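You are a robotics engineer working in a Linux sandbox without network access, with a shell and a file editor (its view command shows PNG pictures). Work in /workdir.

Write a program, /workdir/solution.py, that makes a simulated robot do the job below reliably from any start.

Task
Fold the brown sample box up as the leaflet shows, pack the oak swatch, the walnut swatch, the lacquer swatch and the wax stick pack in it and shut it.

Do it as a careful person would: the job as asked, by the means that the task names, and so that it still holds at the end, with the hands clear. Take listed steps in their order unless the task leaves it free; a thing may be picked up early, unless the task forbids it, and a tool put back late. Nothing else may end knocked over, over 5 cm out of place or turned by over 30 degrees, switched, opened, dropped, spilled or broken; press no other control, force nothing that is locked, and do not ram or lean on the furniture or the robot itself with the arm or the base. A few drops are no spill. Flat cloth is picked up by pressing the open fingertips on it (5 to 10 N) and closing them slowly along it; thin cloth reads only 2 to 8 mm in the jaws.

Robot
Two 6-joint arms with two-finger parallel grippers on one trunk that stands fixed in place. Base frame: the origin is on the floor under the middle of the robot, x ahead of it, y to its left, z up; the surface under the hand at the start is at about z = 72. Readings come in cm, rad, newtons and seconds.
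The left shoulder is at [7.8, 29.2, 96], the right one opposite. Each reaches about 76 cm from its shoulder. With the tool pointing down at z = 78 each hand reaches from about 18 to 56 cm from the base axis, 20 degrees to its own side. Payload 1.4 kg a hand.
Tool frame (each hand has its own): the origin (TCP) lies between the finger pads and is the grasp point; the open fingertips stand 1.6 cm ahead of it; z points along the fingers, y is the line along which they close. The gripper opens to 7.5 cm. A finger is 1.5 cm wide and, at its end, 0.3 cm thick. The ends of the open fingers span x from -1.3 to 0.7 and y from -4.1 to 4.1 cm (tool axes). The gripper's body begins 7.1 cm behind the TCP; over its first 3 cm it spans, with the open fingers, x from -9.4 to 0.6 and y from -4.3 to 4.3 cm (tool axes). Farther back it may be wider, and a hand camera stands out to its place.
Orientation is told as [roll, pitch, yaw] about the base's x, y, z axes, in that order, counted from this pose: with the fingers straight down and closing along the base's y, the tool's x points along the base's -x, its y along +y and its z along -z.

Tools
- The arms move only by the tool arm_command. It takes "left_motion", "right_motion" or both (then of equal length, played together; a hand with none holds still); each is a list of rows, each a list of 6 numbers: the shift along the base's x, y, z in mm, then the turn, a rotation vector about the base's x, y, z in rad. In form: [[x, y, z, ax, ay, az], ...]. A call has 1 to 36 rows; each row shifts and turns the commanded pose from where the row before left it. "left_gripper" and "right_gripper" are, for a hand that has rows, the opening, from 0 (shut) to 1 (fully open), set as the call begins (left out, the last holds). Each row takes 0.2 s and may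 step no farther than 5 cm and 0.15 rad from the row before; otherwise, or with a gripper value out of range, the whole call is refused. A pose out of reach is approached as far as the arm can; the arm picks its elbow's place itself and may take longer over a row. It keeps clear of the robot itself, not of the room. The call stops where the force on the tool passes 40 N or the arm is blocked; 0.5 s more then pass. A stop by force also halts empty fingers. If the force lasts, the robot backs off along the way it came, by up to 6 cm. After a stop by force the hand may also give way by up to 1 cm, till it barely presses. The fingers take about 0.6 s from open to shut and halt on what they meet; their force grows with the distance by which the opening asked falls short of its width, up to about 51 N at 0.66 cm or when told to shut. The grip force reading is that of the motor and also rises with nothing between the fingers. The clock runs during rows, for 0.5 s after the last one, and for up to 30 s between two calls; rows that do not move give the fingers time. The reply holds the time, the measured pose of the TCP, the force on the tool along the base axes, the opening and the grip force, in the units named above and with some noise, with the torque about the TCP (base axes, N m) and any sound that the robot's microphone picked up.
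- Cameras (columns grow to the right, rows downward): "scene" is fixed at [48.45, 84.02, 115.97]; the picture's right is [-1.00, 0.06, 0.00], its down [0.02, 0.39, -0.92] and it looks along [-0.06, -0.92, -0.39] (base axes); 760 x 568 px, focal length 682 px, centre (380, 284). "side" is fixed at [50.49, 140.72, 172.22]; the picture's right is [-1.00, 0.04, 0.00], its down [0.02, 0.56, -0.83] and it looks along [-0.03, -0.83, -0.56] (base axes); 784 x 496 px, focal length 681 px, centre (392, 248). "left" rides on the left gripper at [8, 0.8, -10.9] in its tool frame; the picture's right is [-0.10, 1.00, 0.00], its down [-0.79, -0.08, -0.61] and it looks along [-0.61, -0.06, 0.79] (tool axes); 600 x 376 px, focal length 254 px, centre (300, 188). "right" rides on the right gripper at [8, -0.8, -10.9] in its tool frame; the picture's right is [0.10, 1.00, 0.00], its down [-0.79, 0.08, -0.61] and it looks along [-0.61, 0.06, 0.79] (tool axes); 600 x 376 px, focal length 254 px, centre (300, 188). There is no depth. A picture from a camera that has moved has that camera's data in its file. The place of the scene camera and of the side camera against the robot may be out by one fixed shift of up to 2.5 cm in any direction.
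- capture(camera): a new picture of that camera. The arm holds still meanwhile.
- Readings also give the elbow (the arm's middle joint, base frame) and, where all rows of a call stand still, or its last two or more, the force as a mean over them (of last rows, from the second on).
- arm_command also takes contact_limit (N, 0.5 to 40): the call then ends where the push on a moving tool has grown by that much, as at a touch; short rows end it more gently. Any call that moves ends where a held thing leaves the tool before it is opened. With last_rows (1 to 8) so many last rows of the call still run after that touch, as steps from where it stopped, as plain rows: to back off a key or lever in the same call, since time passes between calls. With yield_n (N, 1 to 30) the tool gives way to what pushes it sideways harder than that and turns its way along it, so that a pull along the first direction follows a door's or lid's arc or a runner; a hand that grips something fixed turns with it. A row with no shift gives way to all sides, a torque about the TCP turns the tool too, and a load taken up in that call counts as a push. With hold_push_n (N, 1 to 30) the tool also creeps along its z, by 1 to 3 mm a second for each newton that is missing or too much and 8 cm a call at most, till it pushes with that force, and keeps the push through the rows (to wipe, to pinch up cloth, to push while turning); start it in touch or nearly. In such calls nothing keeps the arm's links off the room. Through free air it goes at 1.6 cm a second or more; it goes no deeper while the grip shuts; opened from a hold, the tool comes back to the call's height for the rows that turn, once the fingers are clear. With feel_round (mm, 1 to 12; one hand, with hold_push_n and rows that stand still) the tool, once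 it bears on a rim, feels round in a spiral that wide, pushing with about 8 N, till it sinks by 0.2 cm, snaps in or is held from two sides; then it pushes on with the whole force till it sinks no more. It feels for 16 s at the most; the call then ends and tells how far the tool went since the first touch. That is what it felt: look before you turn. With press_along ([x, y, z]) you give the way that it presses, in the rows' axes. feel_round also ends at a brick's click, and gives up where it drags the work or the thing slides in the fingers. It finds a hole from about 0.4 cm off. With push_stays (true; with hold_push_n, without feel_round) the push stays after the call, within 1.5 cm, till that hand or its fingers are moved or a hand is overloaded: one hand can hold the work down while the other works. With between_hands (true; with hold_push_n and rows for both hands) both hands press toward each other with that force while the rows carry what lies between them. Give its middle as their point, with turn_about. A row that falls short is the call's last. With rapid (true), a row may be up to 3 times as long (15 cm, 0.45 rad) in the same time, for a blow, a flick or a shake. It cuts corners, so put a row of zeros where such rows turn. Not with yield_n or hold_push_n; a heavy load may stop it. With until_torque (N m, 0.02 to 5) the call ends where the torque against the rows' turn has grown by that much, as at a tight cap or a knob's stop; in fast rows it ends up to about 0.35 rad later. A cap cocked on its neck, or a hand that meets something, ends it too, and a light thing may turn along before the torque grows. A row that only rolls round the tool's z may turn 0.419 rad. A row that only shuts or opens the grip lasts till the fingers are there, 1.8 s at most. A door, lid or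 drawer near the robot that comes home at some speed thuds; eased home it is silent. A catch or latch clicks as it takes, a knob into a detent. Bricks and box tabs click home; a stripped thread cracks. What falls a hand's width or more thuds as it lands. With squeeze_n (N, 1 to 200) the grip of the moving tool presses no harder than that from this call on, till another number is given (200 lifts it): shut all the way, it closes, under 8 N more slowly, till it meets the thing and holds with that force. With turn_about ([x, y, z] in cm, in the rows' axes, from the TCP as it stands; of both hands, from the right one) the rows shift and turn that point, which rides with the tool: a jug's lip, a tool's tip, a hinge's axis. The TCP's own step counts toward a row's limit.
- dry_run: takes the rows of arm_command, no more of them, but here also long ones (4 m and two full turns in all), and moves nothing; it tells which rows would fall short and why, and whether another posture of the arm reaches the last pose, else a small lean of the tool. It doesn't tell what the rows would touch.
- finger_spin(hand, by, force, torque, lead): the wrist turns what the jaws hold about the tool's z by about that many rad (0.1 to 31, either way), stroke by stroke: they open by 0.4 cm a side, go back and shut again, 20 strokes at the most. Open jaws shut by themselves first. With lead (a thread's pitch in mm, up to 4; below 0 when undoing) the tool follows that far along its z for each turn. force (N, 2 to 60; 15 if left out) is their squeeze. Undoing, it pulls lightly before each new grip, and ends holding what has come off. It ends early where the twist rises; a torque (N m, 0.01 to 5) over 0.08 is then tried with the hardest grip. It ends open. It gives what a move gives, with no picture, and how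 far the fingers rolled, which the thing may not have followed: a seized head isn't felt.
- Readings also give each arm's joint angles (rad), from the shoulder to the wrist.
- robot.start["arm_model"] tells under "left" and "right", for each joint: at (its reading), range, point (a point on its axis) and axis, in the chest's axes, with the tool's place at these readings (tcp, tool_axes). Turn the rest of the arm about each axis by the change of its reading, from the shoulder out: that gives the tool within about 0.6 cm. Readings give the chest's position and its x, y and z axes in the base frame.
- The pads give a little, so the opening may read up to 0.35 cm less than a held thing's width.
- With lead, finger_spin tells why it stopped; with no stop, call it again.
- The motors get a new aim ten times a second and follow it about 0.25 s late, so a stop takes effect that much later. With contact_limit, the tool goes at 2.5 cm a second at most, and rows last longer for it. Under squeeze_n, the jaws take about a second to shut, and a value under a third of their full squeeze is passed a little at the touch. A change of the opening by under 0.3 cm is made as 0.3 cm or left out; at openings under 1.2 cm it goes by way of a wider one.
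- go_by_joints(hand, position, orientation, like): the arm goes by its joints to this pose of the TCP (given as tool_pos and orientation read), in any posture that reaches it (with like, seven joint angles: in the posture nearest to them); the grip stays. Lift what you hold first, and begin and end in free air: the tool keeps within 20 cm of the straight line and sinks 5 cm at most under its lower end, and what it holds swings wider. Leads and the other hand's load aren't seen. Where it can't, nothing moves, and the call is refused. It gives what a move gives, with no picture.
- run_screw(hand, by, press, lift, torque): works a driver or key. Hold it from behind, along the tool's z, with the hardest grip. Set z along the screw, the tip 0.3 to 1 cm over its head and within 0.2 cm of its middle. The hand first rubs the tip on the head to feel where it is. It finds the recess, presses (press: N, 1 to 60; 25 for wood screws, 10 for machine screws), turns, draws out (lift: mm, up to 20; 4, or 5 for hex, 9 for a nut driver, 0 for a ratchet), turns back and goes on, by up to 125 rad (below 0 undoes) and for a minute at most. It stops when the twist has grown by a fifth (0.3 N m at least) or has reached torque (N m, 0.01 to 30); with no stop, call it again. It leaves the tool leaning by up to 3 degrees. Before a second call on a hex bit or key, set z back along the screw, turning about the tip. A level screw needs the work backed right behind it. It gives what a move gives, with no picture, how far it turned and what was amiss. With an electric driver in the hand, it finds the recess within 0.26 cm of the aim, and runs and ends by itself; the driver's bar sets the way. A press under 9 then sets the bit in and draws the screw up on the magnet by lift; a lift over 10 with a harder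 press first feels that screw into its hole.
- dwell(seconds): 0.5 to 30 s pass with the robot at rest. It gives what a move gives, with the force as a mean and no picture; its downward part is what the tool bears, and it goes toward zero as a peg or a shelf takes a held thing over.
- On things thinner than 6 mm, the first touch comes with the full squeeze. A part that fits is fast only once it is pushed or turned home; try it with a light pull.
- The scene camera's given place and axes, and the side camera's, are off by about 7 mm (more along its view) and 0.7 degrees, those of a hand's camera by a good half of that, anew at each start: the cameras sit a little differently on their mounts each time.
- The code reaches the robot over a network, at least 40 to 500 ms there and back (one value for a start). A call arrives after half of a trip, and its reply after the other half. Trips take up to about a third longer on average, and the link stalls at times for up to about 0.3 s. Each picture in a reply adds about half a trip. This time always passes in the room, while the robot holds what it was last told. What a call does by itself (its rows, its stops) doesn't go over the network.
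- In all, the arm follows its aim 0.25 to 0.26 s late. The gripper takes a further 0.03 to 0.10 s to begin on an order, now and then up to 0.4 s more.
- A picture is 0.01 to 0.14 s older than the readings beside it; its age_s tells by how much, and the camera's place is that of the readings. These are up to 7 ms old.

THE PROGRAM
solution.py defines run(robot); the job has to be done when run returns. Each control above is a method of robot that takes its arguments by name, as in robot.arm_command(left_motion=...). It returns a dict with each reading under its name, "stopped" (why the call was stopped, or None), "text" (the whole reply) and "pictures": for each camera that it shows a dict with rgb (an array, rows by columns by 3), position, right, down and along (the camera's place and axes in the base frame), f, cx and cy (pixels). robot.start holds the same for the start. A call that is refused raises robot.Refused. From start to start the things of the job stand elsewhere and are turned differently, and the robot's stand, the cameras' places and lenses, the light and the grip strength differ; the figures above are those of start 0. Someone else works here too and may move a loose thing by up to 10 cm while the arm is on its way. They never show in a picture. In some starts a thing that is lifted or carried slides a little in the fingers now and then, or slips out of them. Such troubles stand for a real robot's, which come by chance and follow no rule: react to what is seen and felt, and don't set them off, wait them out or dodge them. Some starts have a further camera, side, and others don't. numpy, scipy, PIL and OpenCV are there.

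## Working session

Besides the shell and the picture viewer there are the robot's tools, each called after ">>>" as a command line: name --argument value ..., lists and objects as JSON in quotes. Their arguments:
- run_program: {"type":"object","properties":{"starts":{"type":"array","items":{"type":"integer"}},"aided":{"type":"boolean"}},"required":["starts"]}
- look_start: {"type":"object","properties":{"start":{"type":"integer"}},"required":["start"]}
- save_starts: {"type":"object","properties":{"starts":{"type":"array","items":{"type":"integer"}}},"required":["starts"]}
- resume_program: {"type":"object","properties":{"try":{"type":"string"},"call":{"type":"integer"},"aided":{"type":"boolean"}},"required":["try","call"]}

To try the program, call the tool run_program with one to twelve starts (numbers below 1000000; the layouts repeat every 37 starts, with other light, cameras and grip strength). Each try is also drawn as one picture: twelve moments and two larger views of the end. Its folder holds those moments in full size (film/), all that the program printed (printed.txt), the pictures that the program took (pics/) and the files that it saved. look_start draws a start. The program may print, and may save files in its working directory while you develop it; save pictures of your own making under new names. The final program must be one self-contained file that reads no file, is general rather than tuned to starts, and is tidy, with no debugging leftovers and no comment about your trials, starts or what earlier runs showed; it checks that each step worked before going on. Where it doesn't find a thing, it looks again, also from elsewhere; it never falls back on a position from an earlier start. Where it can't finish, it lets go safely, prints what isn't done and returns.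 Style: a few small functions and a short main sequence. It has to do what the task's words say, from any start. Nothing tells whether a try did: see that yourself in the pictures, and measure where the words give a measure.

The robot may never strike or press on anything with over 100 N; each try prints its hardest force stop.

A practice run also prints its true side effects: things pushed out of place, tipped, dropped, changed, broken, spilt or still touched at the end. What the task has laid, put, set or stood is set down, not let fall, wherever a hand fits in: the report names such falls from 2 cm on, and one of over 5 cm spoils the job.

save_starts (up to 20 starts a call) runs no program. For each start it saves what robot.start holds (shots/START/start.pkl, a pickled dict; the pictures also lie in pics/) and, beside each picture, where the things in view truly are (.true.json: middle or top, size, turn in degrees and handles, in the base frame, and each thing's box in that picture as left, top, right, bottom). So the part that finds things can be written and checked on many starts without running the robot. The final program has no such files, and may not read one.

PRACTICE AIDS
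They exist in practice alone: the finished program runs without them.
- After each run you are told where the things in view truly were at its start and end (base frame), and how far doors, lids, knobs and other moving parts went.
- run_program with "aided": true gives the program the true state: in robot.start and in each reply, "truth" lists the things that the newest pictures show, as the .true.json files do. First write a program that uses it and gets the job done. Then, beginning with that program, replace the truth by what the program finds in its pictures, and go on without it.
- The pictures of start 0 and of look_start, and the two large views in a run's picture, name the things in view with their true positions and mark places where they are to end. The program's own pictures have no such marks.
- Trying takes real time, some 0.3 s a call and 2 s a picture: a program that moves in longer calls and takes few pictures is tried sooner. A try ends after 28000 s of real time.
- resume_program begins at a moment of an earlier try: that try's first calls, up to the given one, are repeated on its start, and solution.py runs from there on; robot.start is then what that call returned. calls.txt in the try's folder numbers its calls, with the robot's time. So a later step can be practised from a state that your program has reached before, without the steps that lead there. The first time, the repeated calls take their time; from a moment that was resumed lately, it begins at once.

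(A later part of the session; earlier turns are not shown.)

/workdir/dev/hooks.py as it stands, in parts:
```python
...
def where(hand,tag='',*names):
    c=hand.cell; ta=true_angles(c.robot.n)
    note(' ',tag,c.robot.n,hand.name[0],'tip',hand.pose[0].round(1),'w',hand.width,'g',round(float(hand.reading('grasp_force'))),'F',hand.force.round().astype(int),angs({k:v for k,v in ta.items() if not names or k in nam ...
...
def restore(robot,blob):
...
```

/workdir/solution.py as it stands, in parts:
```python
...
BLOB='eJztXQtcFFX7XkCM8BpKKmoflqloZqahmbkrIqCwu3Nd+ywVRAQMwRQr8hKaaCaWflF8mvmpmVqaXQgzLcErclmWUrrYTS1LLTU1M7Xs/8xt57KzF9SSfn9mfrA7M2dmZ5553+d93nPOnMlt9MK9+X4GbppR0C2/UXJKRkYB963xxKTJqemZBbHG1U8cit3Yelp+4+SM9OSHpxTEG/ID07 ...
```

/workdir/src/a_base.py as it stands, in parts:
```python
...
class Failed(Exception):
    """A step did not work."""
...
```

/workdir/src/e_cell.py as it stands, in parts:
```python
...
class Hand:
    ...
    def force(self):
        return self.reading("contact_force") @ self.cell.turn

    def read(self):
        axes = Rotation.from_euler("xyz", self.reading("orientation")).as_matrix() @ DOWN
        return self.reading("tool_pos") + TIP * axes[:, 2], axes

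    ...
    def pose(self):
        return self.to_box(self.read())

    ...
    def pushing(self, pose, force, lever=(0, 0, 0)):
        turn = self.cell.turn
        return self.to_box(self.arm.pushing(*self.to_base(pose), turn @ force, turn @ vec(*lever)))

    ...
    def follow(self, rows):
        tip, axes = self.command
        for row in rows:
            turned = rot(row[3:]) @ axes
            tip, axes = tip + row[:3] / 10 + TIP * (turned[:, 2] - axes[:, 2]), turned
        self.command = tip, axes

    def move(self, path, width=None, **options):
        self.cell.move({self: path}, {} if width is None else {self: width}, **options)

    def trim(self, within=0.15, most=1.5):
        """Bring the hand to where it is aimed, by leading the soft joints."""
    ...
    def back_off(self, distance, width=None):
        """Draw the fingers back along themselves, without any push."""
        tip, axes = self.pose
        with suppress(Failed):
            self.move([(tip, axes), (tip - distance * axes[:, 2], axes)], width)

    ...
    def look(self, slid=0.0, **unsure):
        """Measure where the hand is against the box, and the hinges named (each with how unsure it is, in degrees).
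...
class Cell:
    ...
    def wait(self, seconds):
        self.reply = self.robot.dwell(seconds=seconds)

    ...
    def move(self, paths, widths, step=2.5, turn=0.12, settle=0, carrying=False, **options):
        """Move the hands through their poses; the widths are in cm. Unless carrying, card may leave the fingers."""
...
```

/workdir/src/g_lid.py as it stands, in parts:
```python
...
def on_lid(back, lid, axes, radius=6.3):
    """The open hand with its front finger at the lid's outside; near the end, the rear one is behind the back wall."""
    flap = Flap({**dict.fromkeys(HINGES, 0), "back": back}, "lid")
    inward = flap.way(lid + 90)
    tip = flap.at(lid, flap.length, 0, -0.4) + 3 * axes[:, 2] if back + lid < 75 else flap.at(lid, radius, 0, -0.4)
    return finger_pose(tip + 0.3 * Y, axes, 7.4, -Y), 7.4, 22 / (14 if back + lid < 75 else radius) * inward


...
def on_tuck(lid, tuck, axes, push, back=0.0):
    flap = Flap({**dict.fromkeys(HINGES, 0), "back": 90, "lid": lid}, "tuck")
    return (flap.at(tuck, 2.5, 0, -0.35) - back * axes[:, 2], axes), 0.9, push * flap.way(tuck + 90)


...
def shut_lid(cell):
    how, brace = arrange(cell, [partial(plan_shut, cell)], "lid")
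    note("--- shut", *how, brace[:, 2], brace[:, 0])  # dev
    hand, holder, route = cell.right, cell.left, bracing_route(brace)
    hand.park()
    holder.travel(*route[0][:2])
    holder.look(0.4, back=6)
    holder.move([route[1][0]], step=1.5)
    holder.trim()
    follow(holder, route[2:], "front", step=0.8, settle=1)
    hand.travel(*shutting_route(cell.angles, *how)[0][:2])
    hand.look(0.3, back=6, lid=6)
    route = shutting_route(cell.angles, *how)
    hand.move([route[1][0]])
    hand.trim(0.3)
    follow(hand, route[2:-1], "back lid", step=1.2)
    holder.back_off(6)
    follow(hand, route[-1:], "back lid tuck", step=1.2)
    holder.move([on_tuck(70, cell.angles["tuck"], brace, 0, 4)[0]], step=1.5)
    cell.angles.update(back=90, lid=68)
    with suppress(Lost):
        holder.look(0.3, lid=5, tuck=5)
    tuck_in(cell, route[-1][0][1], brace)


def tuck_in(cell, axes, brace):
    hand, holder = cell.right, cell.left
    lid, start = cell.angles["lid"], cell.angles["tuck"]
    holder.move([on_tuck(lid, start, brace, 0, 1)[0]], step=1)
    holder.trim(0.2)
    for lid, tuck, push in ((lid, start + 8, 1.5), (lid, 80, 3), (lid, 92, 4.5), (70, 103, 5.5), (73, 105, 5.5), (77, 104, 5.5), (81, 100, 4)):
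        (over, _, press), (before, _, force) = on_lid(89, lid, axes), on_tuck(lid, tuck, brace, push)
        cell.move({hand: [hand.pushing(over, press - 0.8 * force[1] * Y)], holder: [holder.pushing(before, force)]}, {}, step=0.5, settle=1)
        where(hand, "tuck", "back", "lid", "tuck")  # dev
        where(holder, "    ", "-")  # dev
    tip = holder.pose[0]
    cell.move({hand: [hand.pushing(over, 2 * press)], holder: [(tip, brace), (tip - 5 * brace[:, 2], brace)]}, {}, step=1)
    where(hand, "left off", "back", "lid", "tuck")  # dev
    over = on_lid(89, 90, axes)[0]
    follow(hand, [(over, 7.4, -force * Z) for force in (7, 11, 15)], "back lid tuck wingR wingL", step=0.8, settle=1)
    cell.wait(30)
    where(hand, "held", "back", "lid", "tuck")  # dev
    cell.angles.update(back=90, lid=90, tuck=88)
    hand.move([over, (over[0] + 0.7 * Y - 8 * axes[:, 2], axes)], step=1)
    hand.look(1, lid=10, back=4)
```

```bash
cd /workdir && cat src/f_fold.py src/e_survey.py
```

```text
# ---- Ways to work on the card ----

LOW = 42
SQUARE = {"sideR": 92, "sideL": 92}
WORK_PLACES = [((x, y), yaw) for x, y, yaw in product((34, 37, 40), (-9, -13, -17, -21), range(-150, -221, -10))
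               if x < 34 + (-142 - yaw) / 3]
STATIONS = (((38, -14), -158), ((36, -9), -172), ((40, -11), -213), ((39, -13), -178))
UPRIGHT = (90, 75, 105, 60, 120, 48, 132)
TILTS = (0, 15, -15, 30, -30, 42, -42, 52, -52)
FLOOR_SPOTS = [(0, 1), (0, 3.5), (0, 5.5)]


def arrange(cell, plans, what):
    """Plan a step, by the first of the ways to plan it that works out; if need be, slide the box to where it does."""
    for attempt, plan in product(range(3), plans):
        found, here = plan(), (cell.origin, cell.turn, cell.margin)
        if found:
            return found
        for spot, yaw in sorted(WORK_PLACES, key=lambda place: np.linalg.norm(place[0] - cell.origin[:2]) + abs(wrap(place[1] - cell.yaw)) / 4):
            cell.origin, cell.turn, cell.margin = vec(*spot, here[0][2]), turn_z(yaw), 0.1
            found = plan()
            cell.origin, cell.turn, cell.margin = here
            if found:
                note("--- arrange", what, spot, yaw)  # dev
                steer(cell, spot, yaw)
                found = plan()
                break
        if found:
            return found
    raise Failed(f"the hands cannot reach the {what}")


class Flap:
    """A panel's hinge as it lies now: a point on it, the way out when flat, the way up, and the way along."""

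    def __init__(self, angles, name):
        turn, shift = panel_frames({**angles, name: 0})[name]
        _, point, out, outline = PANELS[name]
        self.point, self.out, self.up = turn @ point + shift, turn @ out, turn @ Z
        self.along = turn @ np.abs(np.cross(Z, out))
        self.length = ((outline - point[:2]) @ out[:2]).max()
        self.upright = abs(self.along[2]) > 0.5
        self.along *= np.sign(self.along[2]) if self.upright else 1
        self.now = angles[name]
        self.low = self.now < LOW and not self.upright and self.point[2] < 1
        self.taken = float(np.clip(self.now + 33, 48, 62)) if self.low else self.now

    def way(self, angle):
        return np.cos(np.radians(angle)) * self.out + np.sin(np.radians(angle)) * self.up

    def at(self, angle, radius, along=0.0, inward=0.0):
        return self.point + radius * self.way(angle) + along * self.along + inward * self.way(angle + 90)

    def angle(self, point):
        return np.degrees(np.arctan2((point - self.point) @ self.up, (point - self.point) @ self.out))

    def axes(self, angle, tilt, side):
        """Tool axes in the flap's plane, tilted along the hinge; side tells toward which end the camera looks."""
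        cos, sin, way = np.cos(np.radians(tilt)), np.sin(np.radians(tilt)), self.way(angle)
        return tool_axes(cos * way + sin * self.along, side * (cos * self.along - sin * way))

    def grip(self, angle, along, tilt, side):
        """The pose that holds the flap by its faces."""
        return self.at(angle, 0.62 * self.length, along), self.axes(angle, tilt, side)

    def grips(self, angles, *how):
        tip, axes = self.grip(0, *how)
        turns = Rotation.from_rotvec(np.outer(angles, np.cross(self.out, self.up)), degrees=True).as_matrix()
        return list(zip(turns @ (tip - self.point) + self.point, turns @ axes))


def finger_pose(tip, axes, width, toward):
    """The pose that puts the fingertip on that side at a place."""
    return tip - width / 2 * axes[:, 1] * np.sign(axes[:, 1] @ toward), axes


def resting(most):
    """The angle to which a crease springs back after it was held for a while."""
    return 0.59 * most


def pinch_path(hand, flap, along, side):
    """Poses that roll the open hand about its inner fingertip, which presses on the card next to a flap."""
    pivot, span = flap.at(0, flap.length - 6.9, along, CARD / 2), 6.9
    path = [finger_pose(pivot + lift * Z, flap.axes(86.5, 0, side), span + 0.9, -flap.out) for lift in (1.2, -0.3)]
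    for lean, slack in ((-3.5, 0.9), (-3.5, 0.2), (-1, 0.1), (6, 0), (15, -0.3), (24, -0.8), (31, -1.5), (37, -1.9)):
        pose = finger_pose(pivot, flap.axes(90 + lean, 0, side), span + slack, -flap.out)
        path.append(hand.pushing(pose, -30 * Z, pivot - pose[0]) if hand.reaches([pose]) else pose)
    return path[:hand.follows(path)]


def plan_pinch(cell, name, places):
    flap = Flap(cell.angles, name)
    length, way = max(((len(pinch_path(way[0], flap, *way[1:])), way) for way in product((cell.right, cell.left), places, (1, -1))),
                      key=lambda pair: pair[0])
    return way if length >= 9 else None


def pinch_lift(cell, name, places):
    """Crease a flat flap so that its edge stays off the table."""
    flap = Flap(cell.angles, name)
    hand, along, side = arrange(cell, [partial(plan_pinch, cell, name, places)], name)
    note("--- pinch", name, hand.name, along, side)  # dev
    cell.other(hand).park()
    tip, axes = pinch_path(hand, flap, along, side)[0]
    hand.travel((tip + 5 * Z, axes), 7.5)
    hand.look(slid=0.4, **{name: 4})
    path = pinch_path(hand, flap, along, side)
    hand.move(path[:1])
    hand.trim()
    hand.move(path[1:3], step=1.2, settle=1)
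    with suppress(Failed):
        hand.move(path[3:4], 0, squeeze_n=21, settle=5)
        where(hand, "shut", name)  # dev
        hand.move(path[4:], turn=0.06, settle=1)
    where(hand, "rolled", name)  # dev
    if hand.width > 3:
        cell.wait(20)
        where(hand, "held", name)  # dev
    hand.move([hand.pushing(hand.pose, -8 * Z)], 7.5, settle=1)
    hand.move([(tip + 0.5 * Z - 0.5 * flap.out, flap.axes(105, 0, side)), (tip + 5 * Z, axes)])
    cell.angles[name] = max(cell.angles[name], 25 if flap.length < 4.2 else 19)
    hand.look(slid=1.2, **{name: 10})


def holding_path(hand, spot, lean, swing, turn, press=20):
    toward = turn_z(swing) @ hand.toward_shoulder(spot)
    pose = spot, tool_axes(leaning(toward, lean), turn_z(turn) @ toward)
    return [(spot + 7 * Z, pose[1]), (spot + 1.2 * Z, pose[1]), pose, hand.pushing(pose, -press * Z) if press and hand.reaches([pose], 0) else pose]


def hold_beside(holder, spots, room):
    """A way to press on the card at one of the spots, clear of the room that the other arm takes."""
    card = card_points(holder.cell.angles)
    for (lean, swing), spot, turn in product(((12, 0), (26, 0), (30, 35), (30, -35), (38, 0)), spots, (0, 45, -45, 85, -85)):
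        hold = vec(*spot, CARD), lean, swing, turn
        pose = holding_path(holder, *hold, 0)[2]
        if gap(holder.room([pose], 0), room) > 3 and not hand_meets(pose, 0, card[card[:, 2] > 0.8], 0.6):
            path = holding_path(holder, *hold)
            if holder.reaches(path, 0) and gap(holder.room(path[3:], 0), room) > 3:
                return hold


def hold_down(holder, hold):
    holder.cell.other(holder).park()
    holder.travel(holding_path(holder, *hold)[0], 0)
    holder.look(slid=0.3)
    holder.move(holding_path(holder, *hold)[1:], step=1.5, settle=1)
    where(holder, "holding", "-")  # dev


def approach(flap, along, tilt, side):
    """Poses that bring the fingers, 3 cm open, round a flap's edge; under a low flap, one slides along the table."""
    tip, axes = flap.grip(flap.taken, along, tilt, side)
    if not flap.low:
        return [(tip - back * axes[:, 2], axes) for back in (5.5, 3, 0)]
    edge, low = flap.at(flap.now, flap.length, along), 0.2 + 0.45 * abs(np.sin(np.radians(tilt)))
    under = edge - flap.way(flap.taken) * (edge[2] - low) / flap.way(flap.taken)[2]
    outside = edge + 0.7 * flap.out + (low - edge[2]) * Z
    path = [finger_pose(spot, axes, 3, flap.out) for spot in (outside + 4 * Z, outside + 0.6 * Z, outside, under)]
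    return path + [(under - 0.3 * Z, axes)]


def rolls(cell, name, least, goal, places, tilts):
    """The ways to turn a flap in one grip, the best first: how far, with which hand, and how."""
    flap, found = Flap(cell.angles, name), []
    angles = np.linspace(flap.taken, goal, 25)
    card = card_points(cell.angles, np.array(NAMES)[CARRIED[name]])
    needed = np.sum([angle < least or resting(angle) < flap.now + 3 for angle in angles])
    for tilt, along, side in product(tilts, places, (-1, 1)):
        path = flap.grips(angles, along, tilt, side)
        for hand in (cell.right, cell.left):
            count = hand.follows(path, 0.3)
            if count > needed and hand.reaches(approach(flap, along, tilt, side), 3):
                count = next((k for k in range(count) if hand_meets(path[k], 0.3, card)), count)
                if count > needed:
                    score = angles[count - 1] - 12 * (abs(along) > 7) - 0.5 * tilts.index(tilt)
                    found.append((score, angles[count - 1], hand, (along, tilt, side)))
    return [way[1:] for way in sorted(found, key=lambda way: -way[0])]


def take_flap(hand, name, *how, squeeze=200):
    """Grip a flap by its faces. Returns the angle at which it is held."""
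    cell = hand.cell
    hand.travel(approach(Flap(cell.angles, name), *how)[0], 3)
    hand.look(slid=0.4, **{name: 4})
    flap = Flap(cell.angles, name)
    path = approach(flap, *how)
    hand.move(path[1:2])
    hand.trim()
    hand.move(path[2:4], step=0.7 if flap.low else 1.2, settle=1)
    where(hand, "around", name)  # dev
    hand.move(path[-1:], 0, squeeze_n=squeeze, settle=5)
    where(hand, "gripped", name)  # dev
    if hand.width < 0.1:
        raise Failed(f"the fingers missed the {name}")
    return flap.taken


def let_go(hand, slid=1.2, **unsure):
    hand.move([hand.aim], 3, settle=1)
    hand.back_off(5.5)
    hand.look(slid, **unsure)


def plan_roll(cell, name, least, goal, places, tilts, spots):
    flap = Flap(cell.angles, name)
    for limit, hand, how in rolls(cell, name, least, goal, places, tilts)[:6]:
        if not spots:
            return limit, hand, how, None
        path = flap.grips(np.linspace(flap.taken, limit, 8), *how)
        hold = hold_beside(cell.other(hand), spots, hand.room(path + approach(flap, *how)[:1], 3))
        if hold:
            return limit, hand, how, hold


def roll_flap(cell, name, enough, goal, places, tilts=TILTS, spots=()):
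    """Grip a flap by its faces and turn it toward the goal; the other hand holds the box at one of the spots, if any."""
    flap = Flap({**cell.angles, **(SQUARE if name[:-1] != "side" else {})}, name)
    limit, hand, how, hold = arrange(cell, [partial(plan_roll, cell, name, least, goal, places, tilts, spots) for least in (enough, 0)], name)
    note("--- roll", name, limit, hand.name, *how, *(hold or ()))  # dev
    hold_down(cell.other(hand), hold) if hold else cell.other(hand).park()
    try:
        start = take_flap(hand, name, *how)
        path = flap.grips(np.linspace(start, limit, 9), *how)
        hand.move(path if hold else [hand.pushing(pose, -3 * Z) for pose in path], turn=0.07, settle=2)
        where(hand, "rolled", name, PANELS[name][0])  # dev
        cell.wait(5 if flap.upright else 30)
        where(hand, "held", name, PANELS[name][0])  # dev
        rest = cell.angles[name] = resting(limit)
        hand.move(flap.grips(np.linspace(limit, max(rest + 6, start), 5), *how), turn=0.09)
    except Failed:
        let_go(hand, 2.5, **{name: 30})
    else:
        let_go(hand, 0.3 if hold else 1.2, **{name: 12})
    if hold:
        hand.park()
        cell.other(hand).back_off(7)


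def pressing_route(flap, goal, along, side):
    """One fingertip stands on the card while the other one lays a raised flap over toward it."""
    pivot = flap.at(0, -min(flap.length + 1.3, 6.8 - flap.length * np.cos(np.radians(flap.now))), along, CARD / 2)
    axes = flap.axes(90 + np.clip((flap.now - 65) / 2, 0, 12), 0, side)
    route = [(finger_pose(pivot + lift * Z, axes, 7.5, -flap.out), 7.5, np.zeros(3)) for lift in (7, 3.5, -0.3)]
    route.append((route[-1][0], 7.5, -12 * Z))
    for angle in np.linspace(flap.now, goal, 8)[1:]:
        span = flap.at(angle, 0.66 * flap.length, along, -0.3) - pivot
        width = min(np.linalg.norm(span), 7.5)
        axes = flap.axes(90 + np.degrees(np.arcsin(span[2] / width)), 0, side)
        route.append((finger_pose(pivot, axes, width, -flap.out), width, -22 * Z))
    return route


def can_follow(hand, route):
    return all(hand.reaches([pose], width) and hand.reaches([hand.pushing(pose, force)], width) for pose, width, force in route)


def plan_press(cell, name, goal, places):
    flap, card = Flap(cell.angles, name), card_points(cell.angles, np.array(NAMES)[CARRIED[name]])
    for along, hand, side in product(places, (cell.right, cell.left), (1, -1)):
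        route = pressing_route(flap, goal, along, side)
        if can_follow(hand, route) and not any(hand_meets(pose, width, card[card[:, 2] > 0.8]) for pose, width, _ in route):
            return hand, (goal, along, side)


def press_flap(cell, name, goal, places):
    """Lay a raised flap far over, so that it springs back to upright."""
    hand, how = arrange(cell, [partial(plan_press, cell, name, goal, places)], name)
    note("--- press", name, hand.name, *how)  # dev
    cell.other(hand).park()
    hand.travel(*pressing_route(Flap(cell.angles, name), *how)[0][:2])
    hand.look(slid=0.4, **{name: 4})
    route = pressing_route(Flap(cell.angles, name), *how)
    hand.move([route[1][0]])
    hand.trim(0.25)
    follow(hand, route[2:], name, step=1.5, turn=0.08)
    cell.wait(30)
    where(hand, "held", name)  # dev
    follow(hand, [(pose, width, -10 * Z) for pose, width, _ in route[-3:2:-2]], name)
    hand.move([pose for pose, _, _ in route[2::-2]], 7.5)
    cell.angles[name] = resting(goal)
    hand.look(slid=0.8, **{name: 12})


def fold_flap(cell, name, places, rest):
    """Turn a flap that lies on the table past upright until it stays at about this angle by itself."""
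    goal, middle = min(rest / resting(1), 178), [along for along in places if abs(along) < 7]
    for attempt in range(10):
        if cell.angles[name] > rest - 6:
            return
        if cell.angles[name] < (19 if attempt < 2 else 11):
            pinch_lift(cell, name, middle)
        elif cell.angles[name] < 55:
            roll_flap(cell, name, 105, min(goal, 155), places)
        else:
            press_flap(cell, name, goal, middle)
    raise Failed(f"the {name} does not stay up")


def ear_spots(name):
    ear = PANELS[name][1][:2]
    return sorted((spot for spot in product((-5, 0, 5), (-10, -5, 0, 5, 10)) if np.linalg.norm(spot - ear) > 12.5),
                  key=lambda spot: abs(spot[1]) > 7)


def fold_ear(cell, name):
    spots = ear_spots(name)
    for _ in range(4):
        if cell.angles[name] > 70:
            return
        roll_flap(cell, name, 140, 150, (0.0,), UPRIGHT, spots)


def steer(cell, spot, yaw):
    """Slide the box to a place and heading, by a raised side."""
    for _ in range(4):
        shift, swing = (vec(*spot, cell.origin[2]) - cell.origin) @ cell.turn, wrap(yaw - cell.yaw)
        if np.linalg.norm(shift) < 1.5 and abs(swing) < 4:
            return
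        shares, best = np.linspace(0, 1, 11), (0, None)
        for tilt, name, hand, along, side in product(TILTS, ("sideR", "sideL"), (cell.right, cell.left), (3, -3, 6, -6), (-1, 1)):
            flap, angle = Flap(cell.angles, name), cell.angles[name]
            if angle > LOW and hand.reaches(approach(flap, along, tilt, side), 3):
                tip, axes = flap.grip(angle, along, tilt, side)
                path = [(turn_z(share * swing) @ tip + share * shift, turn_z(share * swing) @ axes) for share in shares]
                count = hand.follows(path, 3)
                if count > best[0] and not hand_meets(path[0], 3, card_points(cell.angles, [name])):
                    best = count, hand, name, path[:count], (along, tilt, side)
        if best[0] < 3:
            raise Failed("the box cannot be moved to where both hands reach it")
        count, hand, name, path, how = best
        note("--- steer", name, hand.name, count, *how)  # dev
        cell.other(hand).park()
        take_flap(hand, name, *how)
        slide(hand, shift * shares[count - 1], swing * shares[count - 1])
        where(hand, "steered", name)  # dev
        let_go(hand)


def slide(hand, shift, swing):
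    """Shift and turn the box that the hand grips; the pads and the card give way by a few degrees."""
    cell, (tip, axes), give = hand.cell, hand.pose, np.clip(swing, -4, 4)
    hand.move([(turn_z(share * swing) @ tip + share * shift + 0.2 * Z, turn_z(share * (swing + give)) @ axes)
               for share in np.linspace(0.1, 1, 10)], step=1.2, turn=0.05, settle=1)
    hand.trim(0.6, 4)
    turn = turn_z(np.degrees(rotvec(hand.pose[1] @ axes.T)[2]) - give)
    cell.origin, cell.turn = cell.in_base((hand.pose[0] - turn @ tip) * vec(1, 1, 0)), cell.turn @ turn
    hand.lead = np.zeros(3)
    hand.move([hand.pose], step=1.5)


def follow(hand, route, name, **options):
    """Go along a route of poses, each with its opening and the force that it takes."""
    for pose, width, force in route:
        with suppress(Slipped):
            hand.move([hand.pushing(pose, force)], width, **options)
        where(hand, "route", *name.split())  # dev


def plan_held(cell, route_for, spots):
    """A hand and a way for a route, and how the other hand can hold the box meanwhile."""
    for tilt, hand, side in product(TILTS[:7], (cell.left, cell.right), (1, -1)):
        route = route_for(cell.angles, 0, tilt, side)
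        if can_follow(hand, route):
            room = np.concatenate([hand.room([pose, hand.pushing(pose, force)], width) for pose, width, force in route])
            hold = hold_beside(cell.other(hand), spots, room)
            if hold:
                return hand, (0, tilt, side), hold


def lifting_route(angles, *how):
    """The inner wall, held by its faces, draws the front wall up and lets it down again."""
    route = [(pose, 3, np.zeros(3)) for pose in approach(Flap(angles, "inner"), *how)[:1]]
    for front, bend, pull in ((15, 5, 1), (35, -5, 3), (52, -22, 5), (65, -33, 6), (45, -15, 2), (30, 0, 0)):
        pose = Flap({**angles, "front": front}, "inner").grip(angles["inner"] + bend, *how)
        route.append((pose, 0, pull * Flap(angles, "front").way(front + 90)))
    return route


def lift_front(cell):
    hand, how, hold = arrange(cell, [partial(plan_held, cell, lifting_route, FLOOR_SPOTS)], "front wall")
    note("--- lift front", hand.name, *how, *hold)  # dev
    hold_down(cell.other(hand), hold)
    take_flap(hand, "inner", *how)
    follow(hand, lifting_route(cell.angles, *how)[1:], "front inner", step=0.8)
    cell.angles["front"] = 27
    let_go(hand, 0.3, front=12, inner=12)
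    hand.park()
    cell.other(hand).back_off(7)


def closing_route(angles, along, tilt, side):
    """One finger raises the front wall; then the other one turns the inner wall over the ears and down."""
    flap, route = Flap(angles, "front"), []
    for back, up in ((7.0, 5), (6.2, 0.9), (4.2, 0.7)):
        route.append((finger_pose(flap.at(0, back, along) + up * Z, flap.axes(50, tilt, side), 7.2, -Y), 7.2, np.zeros(3)))
    for front, radius, lean, width, *force in ((45, 3.6, 46, 7.2, 2.5, 2), (65, 3.8, 42, 7.2, 4, 2), (76, 3.8, 40, 7.2, 5, 0),
                                               (76, 3.7, 40, 5.2, 4, -1), (76, 3.4, 52, 4.4, 1.5, -5), (78, 3.0, 68, 3.8, 0, -8),
                                               (84, 2.6, 85, 3.0, 0, -8), (90, 2.4, 92, 2.0, 0, -5), (90, 2.2, 92, 0.8, 0, -4)):
        pose = finger_pose(flap.at(front, radius, along, -CARD / 2), flap.axes(lean, tilt, side), width, -Y)
        route.append((pose, width, vec(0, *force)))
    return route


def close_front(cell):
    hand, how, hold = arrange(cell, [partial(plan_held, cell, closing_route, FLOOR_SPOTS)], "front wall")
    note("--- close front", hand.name, *how, *hold)  # dev
    hold_down(cell.other(hand), hold)
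    hand.travel(*closing_route(cell.angles, *how)[0][:2])
    hand.look(inner=4, front=4)
    route = closing_route(cell.angles, *how)
    hand.move([route[1][0]])
    hand.trim(0.25)
    follow(hand, route[2:6], step=0.8, turn=0.08)
    pose, width, force = route[5]
    for _ in range(3):
        force = force + np.clip((pose[0] - hand.pose[0]) * vec(1.5, 1.5, 3), -2, 2)
        follow(hand, [(pose, width, force)])
    follow(hand, [(*route[6][:2], route[6][2] + force - route[5][2])] + route[7:], step=0.8, turn=0.08)
    cell.angles.update(front=90, inner=180)
    let_go(hand, 0.3)
    where(hand, "free")  # dev
    hand.park()
    cell.other(hand).back_off(7)
# ---- Looking over the whole table ----

LOOKOUTS = {"right": ((31, -30, 145), (32, -16, 200)), "left": ((31, 28, 190), (33, 12, 165))}


def overview(cell, rounds):
    """Pictures from high up, with each hand at its lookouts, and of the fixed camera; all in the box frame."""
    views = []
    for k in rounds:
        for hand in (cell.left, cell.right):
            x, y, turn = LOOKOUTS[hand.name][k]
            hand.travel(hand.to_box((vec(x, y, TABLE + 30), tool_axes(leaning(heading(turn), 8), heading(turn)))), 7.5)
        views += [cell.left.view(), cell.right.view()]
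    return views + [View(cell.robot.capture(camera="scene")["pictures"]["scene"]).enter(cell.origin, cell.turn)]


def locate_box(cell, views, reach, swing, unsure=()):
    """Find the box within this reach and turn of where it was. Returns the views that show it, fitted to it."""
    spot, yaw, views = find_box(views, cell.angles, reach, np.arange(-swing, swing, 5), unsure)
    cell.origin, cell.turn, cell.just_surveyed = cell.in_base(spot), cell.turn @ turn_z(yaw), True
    for name in unsure:
        scan_hinge(views, cell.angles, name, 35)
    for view in views:
        fit_view(view, cell.angles, np.zeros(3), vec(1, 1, 1, 1, 1, 1), {}, (4, 3))
    note("located", cell.robot.n, len(views), cell.origin[:2], cell.yaw, box_error(cell), angs(cell.angles))  # dev
    return views


def locate_items(cell, views):
    for name in ITEMS:
        if name not in cell.packed:
            cell.note_item(name, find_item(views, cell.angles, name, np.zeros(3), 65))
    note("items", *[f"{name[:3]} {fmt(spot[:2].round(1))}" for name, (spot, _) in cell.items.items()])  # dev


def survey(cell):
    """Find the box and the items, and map the table round them."""
    views = locate_box(cell, overview(cell, (0, 1)), 45, 180)
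    for view in views:
        if view.hand:
            view.hand.twist = view.hand.errors(view)[1]
    locate_items(cell, views)
    covered = [card_points(cell.angles)] + [plane(cell.item(name)[0], 3, 0.7).reshape(-1, 3) for name in cell.items]
    cell.table.measure(views, cell.origin, cell.turn, np.concatenate(covered))
    cell.note_item(None, None)


def let_go_safely(cell):
    """Open both hands and draw them back from whatever they touch."""
    for hand in (cell.left, cell.right):
        if hand.pose[0][2] < 22:
            with suppress(Failed):
                hand.move([hand.pose], min(hand.width + 2.5, 7.5), step=1.5, settle=2, squeeze_n=200)
            hand.back_off(6)


def recover(cell, *unsure):
    """After a mishap: let go, and find the box, these hinges and the items anew."""
    let_go_safely(cell)
    locate_items(cell, locate_box(cell, overview(cell, (0, 1)), 20, 50, unsure))


def persist(cell, step, *args, unsure=(), tries=4):
    """Do a step; after a mishap look anew and do it again."""
    for left in reversed(range(tries)):
        try:
            return step(cell, *args)
        except Failed as reason:
            note("!!! FAILED", cell.robot.n, step.__name__, *map(str, args), str(reason))  # dev
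            if not left:
                raise
            recover(cell, *unsure)
```

```bash
cd /workdir && cat dev/hooks.py dev/go dev/mk2 dev/cp dev/log dev/x14.py; cat src/d_kin.py
```

```text
import pickle, os, time
LOG = open('log.txt', 'w')
TRUTH = {}
SHORT = {'right side':'sideR','left side':'sideL','right front ear':'fearR','left front ear':'fearL','right back ear':'bearR','left back ear':'bearL',
         'front wall':'front','wall top':'top','inner wall':'inner','back wall':'back','lid':'lid','lid flap':'tuck','right lid wing':'wingR','left lid wing':'wingL'}
def fmt(x):
    if isinstance(x,(np.ndarray,float)): return str(np.round(x,2).tolist()).replace(' ','')
    return x
def note(*a):
    print(*map(fmt,a),file=LOG,flush=True)
class Spy:
    """wraps the robot: counts calls, keeps truth, logs odd text"""
    def __init__(s,robot): s.r=robot; s.start=robot.start; s.Refused=robot.Refused; s.n=0; s.take(robot.start); s.hist=[]
    def take(s,r):
        for l in r['text'].split('\n'):
            if l.strip() and not l.startswith(('t:','left_','right_','chest','taken','left joints','right joints','stopped in','stops so')): note('TXT',s.n,l[:260])
        for t in r.get('truth',[]):
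            n=t['name'].replace('brown sample box ',''); TRUTH[SHORT.get(n,n.replace('brown sample ',''))]=dict(t,call=s.n)
        return r
    def __getattr__(s,name):
        f=getattr(s.r,name)
        def call(**kw):
            if CELLS: CPS[s.n]=snapshot(CELLS[-1],{})
            r=f(**kw); s.n+=1; s.take(r)
            if r.get('stopped'): note('STOP',s.n,r['stopped'])
            s.hist.append((s.n,name,kw,{k:v for k,v in r.items() if k not in('pictures','truth')}))
            return r
        return call
def true_angles(fresh=None):
    a={k:t['now'] for k,t in TRUTH.items() if k in NAMES and (fresh is None or t['call']>=fresh)}
    if 'inner' in a: a['inner']+=TRUTH['top']['now'] if 'top' in TRUTH else 0
    return a
def angs(d): return ' '.join('%s=%.0f'%(k,v) for k,v in d.items() if abs(v)>1.5 and (k[:4]!='bear' or len(d)<3))
def box_error(cell):
    b=TRUTH.get('box')
    if not b: return ''
    t=TRUTH.get('inside')
    c=vec(*b['centre'])
    return 'boxerr %s %.1f%s'%(fmt(((c-cell.origin)@cell.turn)[:2].round(1)),wrap(b['yaw']-np.degrees(np.arctan2(cell.turn[1,0],cell.turn[0,0]))),' tilt %s'%b['tilt'] if b.get('tilt') else '')
LOOKS=[]
def looked(hand,view,before,slid,unsure,counts):
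    c=hand.cell; ta=true_angles()
    note('look',c.robot.n,hand.name[0],float(counts),'off',hand.offset.round(1),np.degrees(rotvec(hand.twist)).round(1),box_error(c),*['%s %.0f/%s'%(k,c.angles[k],'%.0f'%ta[k] if k in ta else '?') for k in unsure])
    LOOKS.append(dict(n=c.robot.n,hand=hand.name,rgb=view.rgb,f=view.f,centre=view.centre,eye=view.eye,axes=view.axes,before=before,tip=hand.pose[0],slid=slid,unsure=unsure,angles=dict(c.angles),truth=ta))
CHEAT=True
def cheat(cell,unsure):
    if CHEAT: cell.angles.update(true_angles(cell.robot.n))
def where(hand,tag='',*names):
    c=hand.cell; ta=true_angles(c.robot.n)
    note(' ',tag,c.robot.n,hand.name[0],'tip',hand.pose[0].round(1),'w',hand.width,'g',round(float(hand.reading('grasp_force'))),'F',hand.force.round().astype(int),angs({k:v for k,v in ta.items() if not names or k in names}),box_error(c))
def truebox(cell):
    b=TRUTH['box']; cell.origin=vec(*b['centre'][:2],72); cell.turn=turn_z(b['yaw'])
CELLS=[]; CPS={}
_init=Cell.__init__
def _cell_init(self,robot): _init(self,robot); CELLS.append(self)
Cell.__init__=_cell_init
def snapshot(cell,extra):
    return pickle.dumps(dict(cell={k:v for k,v in vars(cell).items() if k not in HANDS+('robot','reply','table')},hands={h:{k:(vars(v) if k=='arm' else v) for k,v in vars(getattr(cell,h)).items() if k!='cell'} for h in HANDS},
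               reply={k:v for k,v in cell.reply.items() if k not in('pictures','truth','text','arm_model')},truth=dict(TRUTH),n=cell.robot.n,extra=extra))
def checkpoint(cell,tag,**extra):
    open('cp_%s.pkl'%tag,'wb').write(snapshot(cell,extra)); note('CHECKPOINT',tag,'call',cell.robot.n)
def restore(robot,blob):
    import base64,zlib
    st=pickle.loads(zlib.decompress(base64.b64decode(blob))); cell=Cell.__new__(Cell); cell.margin=.04; cell.clicks=0; cell.table,cell.items,cell.packed,cell.just_surveyed=Table(),{},{},False; vars(cell).update(st['cell']); TRUTH.update(st['truth'])
    cell.robot=robot; cell.reply=st['reply']; robot.n=st['n']
    for h in HANDS:
        hand=Hand.__new__(Hand); vars(hand).update(st['hands'][h]); arm=Kinematics.__new__(Kinematics); vars(arm).update(hand.arm); hand.arm=arm; hand.cell=cell; setattr(cell,h,hand)
    cell.extra=st['extra']; CELLS.append(cell)
    if 'table' in st: cell.table.free,cell.table.clear=(t.astype(float) for t in st['table']); cell.table.fixed=np.clip(6*(1.5-cell.table.clear),0,28); cell.note_item(None,None)
    return cell
def run(robot):
    import traceback
    robot=Spy(robot)
    try: job(robot)
    except Exception: note(traceback.format_exc()[-900:])
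    note('END',angs(true_angles()))
    if CELLS: CPS[robot.n]=snapshot(CELLS[-1],{}); CPS['table']=[t.astype('f2') for t in (CELLS[-1].table.free,CELLS[-1].table.clear)]
    pickle.dump(CPS,open('cps.pkl','wb')); pickle.dump(LOOKS,open('looks.pkl','wb')); pickle.dump(robot.hist,open('hist.pkl','wb'))
def truth_item(cell,name):
    t,b=TRUTH.get(name),TRUTH.get('box')
    return '' if not t or not b else '%s %.0f'%(fmt(((vec(*t['centre'])-b['centre'])@turn_z(b['yaw'])).round(1)),wrap(t['yaw']-b['yaw'],180))
#!/bin/bash
# go xN.py start [cp.pkl] : dry test and build
cd /workdir; CP=$3 python3 dev/fake.py dev/$1 $2 | cut -c1-200 | tail -${T:-30}; dev/mk2 dev/$1 $3
#!/usr/bin/env python3
# mk2 experiment.py [checkpoint.pkl]
import sys,glob,base64,zlib,py_compile
s=''.join(open(f).read() for f in sorted(glob.glob('/workdir/src/[a-y]_*.py')))+open('/workdir/dev/hooks.py').read()+open(sys.argv[1]).read()
s+='\nBLOB=%r\n'%(base64.b64encode(zlib.compress(open(sys.argv[2],'rb').read())).decode() if len(sys.argv)>2 else None)
open('/workdir/solution.py','w').write(s); py_compile.compile('/workdir/solution.py',doraise=True)
#!/usr/bin/env python3
# cp run n -> /workdir/cp.pkl (state after call n of that run)
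import sys,glob,pickle
d=sorted(glob.glob('/workdir/runs/'+sys.argv[1]+'*'))[-1]; C=pickle.load(open(d+'/cps.pkl','rb')); st=pickle.loads(C[int(sys.argv[2])])
if 'table' in C: st['table']=C['table']
pickle.dump(st,open('/workdir/cp.pkl','wb')); print(d)
#!/bin/bash
cd /workdir; cat $(dev/last)/log.txt | grep -v -e trim -e '~~~' -e '\^\^\^' | cut -c1-170 | tail -${1:-200}
def job(robot):
    cell=restore(robot,BLOB); L,R=cell.left,cell.right
    axes=tool_axes(leaning(heading(90),30),heading(-12)); brace=tool_axes(leaning(heading(-90),45),heading(0))
    cell.angles.update(back=90,lid=60,tuck=57)
    with suppress(Lost): R.look(0.2,lid=10)
    extra=0
    R.move([R.pushing(on_lid(89,70,axes)[0],on_lid(89,70,axes)[2])]); where(R,'a','lid')
    tip,ax=R.pose
    for _ in range(3):
        pose,w,f=on_lid(89,70+extra,axes)
        cell.angles['lid']=62
        with suppress(Lost): R.look(0.2,lid=10)
        extra+=4
        R.move([R.pushing(on_lid(89,70+extra,axes)[0],f)]); where(R,'b','lid')
# ---- The arms' shape and kinematics; tips and axes may be single poses or arrays of them ----

JOINTS = [0, 1, 3, 4, 5, 6]
STIFFNESS = vec(80, 80, 80, 10, 10, 10)
FINGER = np.array([(0, 0.6, 0.25), (1.6, 1.3, 0.5), (3, 2.5, 0.8), (4.7, 4, 1.5), (6.5, 7.3, 2.4), (8, 9.4, 2.55),
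                   (10.5, 9.4, 2.55)])


@lru_cache(200)
def hand_points(width):
    """Points on the outside of the hand, in the tool's axes from the middle between the fingertips."""
    points = [(x, side * (width / 2 + thickness), -behind) for behind, flare, thickness in FINGER
              for x in np.linspace(-flare, 0.6, 2 + int(behind / 2)) for side in (1, -1)]
    points += [(x, y, z) for x in (-9.4, -4.4, 0.6) for y in (-4.3, 0, 4.3) for z in (-8.7, -11.7)]
    points += [2.8 * heading(turn) + vec(-4.45, 0, z) for turn in range(0, 360, 60) for z in (-14, -18, -22)]
    points += [(x, y, z) for x in (4, 7.8, 10.3) for y in (-1.8, 1.8) for z in (-12.3, -15)]
    return np.array(points)


def hand_meets(pose, width, points, margin=0.3):
    """Whether the hand, short of its very tips, meets the table or any of the points."""
    own = hand_points(width)
    if (own[own[:, 2] < -2] @ pose[1][2]).min() + pose[0][2] < margin:
        return True
    x, y, z = ((points - pose[0]) @ pose[1]).T
    y, behind = np.abs(y), -z
    flare, thickness = (np.interp(behind, FINGER[:, 0], FINGER[:, i]) + margin for i in (1, 2))
    finger = (np.abs(behind - 5.5) < 5.5) & (x > -flare) & (x < 0.6 + margin) & (y > width / 2 - margin) & (y < width / 2 + thickness)
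    palm = (np.abs(behind - 10.2) < 1.5 + margin) & (np.abs(x + 4.4) < 5 + margin) & (y < 4.3 + margin)
    wrist = (np.abs(behind - 20) < 9) & (np.hypot(x + 4.45, y) < 3 + margin)
    camera = (np.abs(behind - 13.6) < 1.4 + margin) & (np.abs(x - 5) < 5.3 + margin) & (y < 1.8 + margin)
    return (finger | palm | wrist | camera).any()


def gap(balls, others):
    """The least distance between two sets of balls (rows of x, y, z, radius)."""
    return (cdist(balls[:, :3], others[:, :3]) - balls[:, 3:] - others[:, 3]).min()


def trunk_gap(tip, axes, width):
    """How far the hand stays from the place, round the trunk's crossbar, that the arms refuse to enter."""
    x, z = (axes[..., i, :] @ hand_points(width).T + tip[..., i, None] for i in (0, 2))
    return np.maximum(x - 16.3, np.abs(z - 84) - 5.1).min(-1)


class Kinematics:
    def __init__(self, start, hand):
        model, chest = start["arm_model"][hand], vec(*start["chest position"])
        self.zero = np.array(model["at"])[JOINTS]
        self.limits = np.array(model["range"])[JOINTS]
        self.points = np.array(model["point"])[JOINTS] + chest
        self.axes = unit(np.array(model["axis"])[JOINTS])
        self.tool = np.array(model["tool_axes"]).T
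        self.tip = vec(*model["tcp"]) + chest + TIP * self.tool[:, 2]
        tip, axes, _, points = self.forward(np.zeros(6))
        wrist = vec(points[5, 0], *points[4, 1:])
        self.wrist = (wrist - tip) @ axes
        self.links = np.diff([*points[:4], wrist], axis=0)[:, ::2]
        self.mirror = vec(1, np.sign(self.axes[0, 2]), 1)

    def forward(self, joints):
        """The fingertip's place, the tool's axes, the Jacobian there, and points on the joints."""
        turn, shift, points, axes = np.eye(3), np.zeros(3), [], []
        for point, axis, change in zip(self.points, self.axes, joints - self.zero):
            points.append(turn @ point + shift)
            axes.append(turn @ axis)
            own = rot(axis * change)
            turn, shift = turn @ own, shift + turn @ (point - own @ point)
        tip, points, axes = turn @ self.tip + shift, np.array(points), np.array(axes)
        return tip, turn @ self.tool, np.r_[np.cross(axes, tip - points).T, axes.T], points

    def inverse(self, tip, axes):
        shoulder, upper, fore, last = self.links
        wrist = (tip + axes @ self.wrist - self.points[0]) * self.mirror
        swing = np.arctan2(wrist[..., 1], wrist[..., 0])
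        cos, sin = np.cos(swing), np.sin(swing)
        (x0, x1, x2), (z0, z1, z2) = ((cos * v[..., 0] + sin * v[..., 1], cos * v[..., 1] - sin * v[..., 0], v[..., 2])
                                      for v in (axes[..., 0] * self.mirror, axes[..., 2] * self.mirror))
        pitch, bend = np.arctan2(-z0, -z2) + np.pi, np.arccos(np.clip(z1, -1, 1))
        ahead, up = np.sin(pitch), np.cos(pitch)
        roll = np.arctan2(x1 * np.sin(bend) - z1 * (x0 * ahead + x2 * up), x0 * up - x2 * ahead)
        out = np.hypot(wrist[..., 0], wrist[..., 1]) - shoulder[0] - last[1] * ahead
        high = wrist[..., 2] - shoulder[1] - last[1] * up
        a, b = upper[1], np.hypot(*fore)
        knee = np.arccos(np.clip((out ** 2 + high ** 2 - a ** 2 - b ** 2) / (2 * a * b), -1, 1))
        lift = np.arctan2(out, high) - np.arctan2(b * np.sin(knee), a + b * np.cos(knee))
        elbow = knee - np.arctan2(*fore)
        return np.stack([swing, lift, elbow, pitch - lift - elbow, bend, roll], -1)

    def spare(self, tip, axes, width):
        """How far (rad) a pose lies within the joints' ranges; below 0 if it is out of reach."""
        joints, (low, high) = self.inverse(tip, axes), self.limits.T
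        return np.min([np.minimum(joints - low, high - joints).min(-1), (joints[..., 2] - 0.55) / 4,
                       trunk_gap(tip, axes, width) / 15], 0)

    def shape(self, tip, axes, width):
        """Balls that cover the hand, the wrist and the forearm."""
        _, _, jacobian, points = self.forward(self.inverse(tip, axes))
        hand = hand_points(width) @ axes.T + tip
        links = [*np.linspace(points[2], points[3], 7), points[4], points[4] - 2.5 * jacobian[3:, 4]]
        return np.r_[np.c_[hand, np.zeros(len(hand))], np.c_[links, np.full(len(links), 3.7)]]

    def pushing(self, tip, axes, force, lever=(0, 0, 0)):
        """The pose to command so that the soft joints push with this force (N), or as much of it as they bear."""
        joints = self.inverse(tip, axes)
        at, turned, jacobian, _ = self.forward(joints)
        torque = (jacobian[:3].T @ force + jacobian[3:].T @ np.cross(lever, force)) / 100
        pushed, bent, _, _ = self.forward(joints + torque / STIFFNESS)
        excess = max(np.linalg.norm(pushed - at) / 11, np.linalg.norm(rotvec(bent @ turned.T)) / 0.34, 1)
        pushed, bent, _, _ = self.forward(joints + torque / STIFFNESS / excess)
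        return tip + pushed - at, bent @ turned.T @ axes
```

```bash
cd /workdir && python3 - <<'E'
s=open('src/g_lid.py').read()
i=s.index("    holder.back_off(6)\n    follow(hand, route[-1:]")
s=s[:i]+'''    holder.back_off(6)
    holder.move([on_tuck(68, cell.angles["tuck"], brace, 0, 5)[0]], step=1.5)
    axes = route[-1][0][1]
    tuck_in(cell, axes, lower_lid(hand, axes), brace)


def lower_lid(hand, axes):
    """Lay the lid over until it is seen at about 70 degrees. Returns by how many degrees the hand has to lead it."""
    cell, lead = hand.cell, 3
    cell.angles.update(back=90, lid=63)
    for _ in range(6):
        follow(hand, [on_lid(89, 70 + lead, axes)], "back lid tuck", step=1.2, settle=1)
        hand.look(0.2, lid=8)
        if 67 < cell.angles["lid"] < 74:
            return lead
        lead += np.clip(71 - cell.angles["lid"], -6, 7)
    raise Failed("the lid does not come down")


def tuck_in(cell, axes, lead, brace):
    hand, holder = cell.right, cell.left
    lid, start = cell.angles["lid"] - 2, cell.angles["tuck"]
    holder.move([on_tuck(lid, start, brace, 0, 1)[0]], step=1)
    holder.trim(0.2)
    for lid, tuck, push in ((lid, start + 8, 1.5), (lid, 80, 3), (lid, 92, 4.5), (70, 103, 5.5), (73, 105, 5.5), (77, 104, 5.5), (81, 100, 4)):
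        (over, _, press), (before, _, force) = on_lid(89, lid + lead + 2, axes), on_tuck(lid, tuck, brace, push)
        cell.move({hand: [hand.pushing(over, press - 0.8 * force[1] * Y)], holder: [holder.pushing(before, force)]}, {}, step=0.5, settle=1)
        where(hand, "tuck", "back", "lid", "tuck")  # dev
        where(holder, "    ", "-")  # dev
    tip = holder.pose[0]
    cell.move({hand: [hand.pushing(over, 2 * press)], holder: [(tip, brace), (tip - 5 * brace[:, 2], brace)]}, {}, step=1)
    where(hand, "left off", "back", "lid", "tuck")  # dev
    over = on_lid(89, 90 + lead, axes)[0]
    follow(hand, [(over, 7.4, -force * Z) for force in (7, 11, 15)], "back lid tuck wingR wingL", step=0.8, settle=1)
    cell.wait(30)
    where(hand, "held", "back", "lid", "tuck")  # dev
    cell.angles.update(back=90, lid=90, tuck=88)
    hand.move([over, (over[0] + 0.7 * Y - 8 * axes[:, 2], axes)], step=1)
    where(hand, "off", "back", "lid", "tuck")  # dev
    hand.look(1, lid=10, back=4)
'''
open('src/g_lid.py','w').write(s)
E
cat > dev/x15.py <<'E'
def job(robot):
    cell=restore(robot,BLOB); L,R=cell.left,cell.right
    try: shut_lid(cell)
    finally:
        for _ in range(3):
            cell.wait(30); where(R,'later','back','lid','tuck','wingR','wingL')
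E
dev/cp 061 922; dev/mk2 dev/x15.py cp.pkl; ls runs | tail -3
```

```text
/workdir/runs/061_start17
060_start17
061_start17
062_start17
```

>>> resume_program --try "061_start17" --call 922 --aided true

```text
start 17: the program ran to its end; ended at 1977 s after 4 calls; force stops 0; side effects: none; picture: runs/063_start17/film.png
truly, at the start (base frame, cm): brown sample box middle [38.3, -12.4, 72.1], turned -134.0 degrees; oak swatch middle [55.4, 20.8, 72.9], turned 96.0 degrees; brown sample box inside top [38.4, -12.6, 72.3], turned -134.0 degrees; walnut swatch middle [44.4, 15.7, 72.9], turned 167.0 degrees; lacquer swatch middle [75.2, 20.5, 72.9], turned 99.0 degrees; wax stick pack middle [66.4, 8.3, 72.9], turned 107.0 degrees; brown sample box front wall middle [31.1, -5.4, 72.1], turned to -0.0 degrees (shut 90.0, open 0.0); brown sample box wall top middle [29.2, -3.6, 72.1], turned to -0.0 degrees (shut 90.0, open 0.0); brown sample box right front ear middle [23.3, -13.2, 72.1], turned to -0.0 degrees (shut 90.0, open 0.0); brown sample box right side middle [30.6, -20.3, 72.1], turned to 0.0 degrees (shut 90.0, open 0.0); brown sample box inner wall middle [27.3, -1.7, 72.1], turned to 0.0 degrees (shut 90.0, open 0.0); brown sample box left front ear middle [38.6, 2.6, 72.1], turned to -0.0 degrees (shut 90.0, open 0.0); brown sample box left side middle [46.0, -4.5, 72.1], turned to 0.0 degrees (shut 90.0, open 0.0); brown sample box back wall middle [45.5, -19.4, 72.1], turned to -0.0 degrees (shut 90.0, open 0.0); brown sample box right back ear middle [37.8, -27.3, 72.1], turned to 0.0 degrees (shut 90.0, open 0.0); brown sample box left back ear middle [53.1, -11.5, 72.1], turned to 0.0 degrees (shut 90.0, open 0.0)
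truly, at the end (base frame, cm): brown sample box middle [36.4, -8.5, 72.1], turned -167.0 degrees; oak swatch middle [35.1, -13.5, 73.2], turned 11.0 degrees; brown sample box inside top [36.4, -8.6, 72.3], turned -167.0 degrees; walnut swatch middle [41.6, -12.1, 73.2], turned -166.0 degrees; lacquer swatch middle [75.2, 20.5, 72.9], turned 99.0 degrees; wax stick pack middle [60.4, 6.5, 72.9], turned 51.0 degrees; brown sample box left side middle [44.8, -6.6, 74.5], turned to 88.7 degrees (shut 90.0, open 0.0); brown sample box wall top middle [34.7, -1.3, 76.9], turned to 79.5 degrees (shut 90.0, open 0.0); brown sample box front wall middle [34.7, -1.0, 74.5], turned to 89.5 degrees (shut 90.0, open 0.0); brown sample box inner wall middle [34.8, -1.7, 74.7], turned to 99.5 degrees (shut 90.0, open 0.0); brown sample box right lid wing middle [32.2, -27.0, 80.0], turned to 92.2 degrees (shut 90.0, open 0.0); brown sample box lid flap middle [41.7, -31.9, 83.8], turned to 55.5 degrees (shut 90.0, open 0.0); brown sample box left back ear middle [44.0, -14.6, 74.6], turned to 82.8 degrees (shut 90.0, open 0.0); brown sample box lid middle [40.3, -25.9, 78.3], turned to -0.3 degrees (shut 90.0, open 0.0); brown sample box right side middle [28.0, -10.4, 74.5], turned to 91.2 degrees (shut 90.0, open 0.0); brown sample box back wall middle [38.5, -17.9, 73.4], turned to 31.2 degrees (shut 90.0, open 0.0)
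truly, parts that move: brown sample box front wall turns from 90 (shut) to 0 (open) degrees: -0 at the start, -0 to 89.5 on the way, 89.5 at the end; brown sample box wall top turns from 90 (shut) to 0 (open) degrees: -0 at the start, -0 to 79.6 on the way, 79.5 at the end; brown sample box right front ear turns from 90 (shut) to 0 (open) degrees: -0 at the start, -0 to -0 on the way, -0 at the end; brown sample box right side turns from 90 (shut) to 0 (open) degrees: 0 at the start, 0 to 91.7 on the way, 91.2 at the end; brown sample box inner wall turns from 90 (shut) to 0 (open) degrees: 0 at the start, 0 to 99.5 on the way, 99.5 at the end; brown sample box left front ear turns from 90 (shut) to 0 (open) degrees: -0 at the start, -0 to -0 on the way, -0 at the end; brown sample box left side turns from 90 (shut) to 0 (open) degrees: 0 at the start, 0 to 89 on the way, 88.7 at the end; brown sample box back wall turns from 90 (shut) to 0 (open) degrees: -0 at the start, -1 to 71.6 on the way, 31.2 at the end
```

```bash
cd /workdir && dev/log
```

```text
--- shut 30 90 -12 [-0.0,0.71,-0.71] [1.0,0.0,-0.0]
TXT 923 left hand out of reach, approached as far as the arm can: row 11 (row 11: the arm can't take that pose from this posture; short by 0.2 cm and 0.052 rad)
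  later 924 r tip [14.5,22.9,25.6] w 2.95 g 0 F [0,0,0] wingR=92 tuck=56 back=31 wingL=94 boxerr [0.5,0.5] 0.2
  later 925 r tip [14.5,22.9,25.6] w 2.95 g 0 F [-1,0,-2] wingR=92 tuck=56 back=31 wingL=94 boxerr [0.5,0.5] 0.2
  later 926 r tip [14.5,22.9,25.6] w 2.95 g 0 F [0,0,0] wingR=92 tuck=56 back=31 wingL=94 boxerr [0.5,0.5] 0.2
 try: job(robot)
  File "solution.py", line 1899, in job
    try: shut_lid(cell)
  File "solution.py", line 1571, in shut_lid
    holder.travel(*route[0][:2])
  File "solution.py", line 868, in travel
    self.move([self.to_box(pose) for pose in path], width, step=2.5 if load else 4.5, turn=0.1 if load else 0.145, carrying=load)
  File "solution.py", line 825, in move
    self.cell.move({self: path}, {} if width is None else {self: width}, **options)
  File "solution.py", line 986, in move
    raise (Slipped if "left the tool" in stop[1] else Failed)(stop[1])
<run_path>.Failed: a pose was out of reach

END sideL=89 top=80 front=90 wingR=92 tuck=56 back=31 wingL=94 sideR=91 inner=179 fearR=90 fearL=90
```

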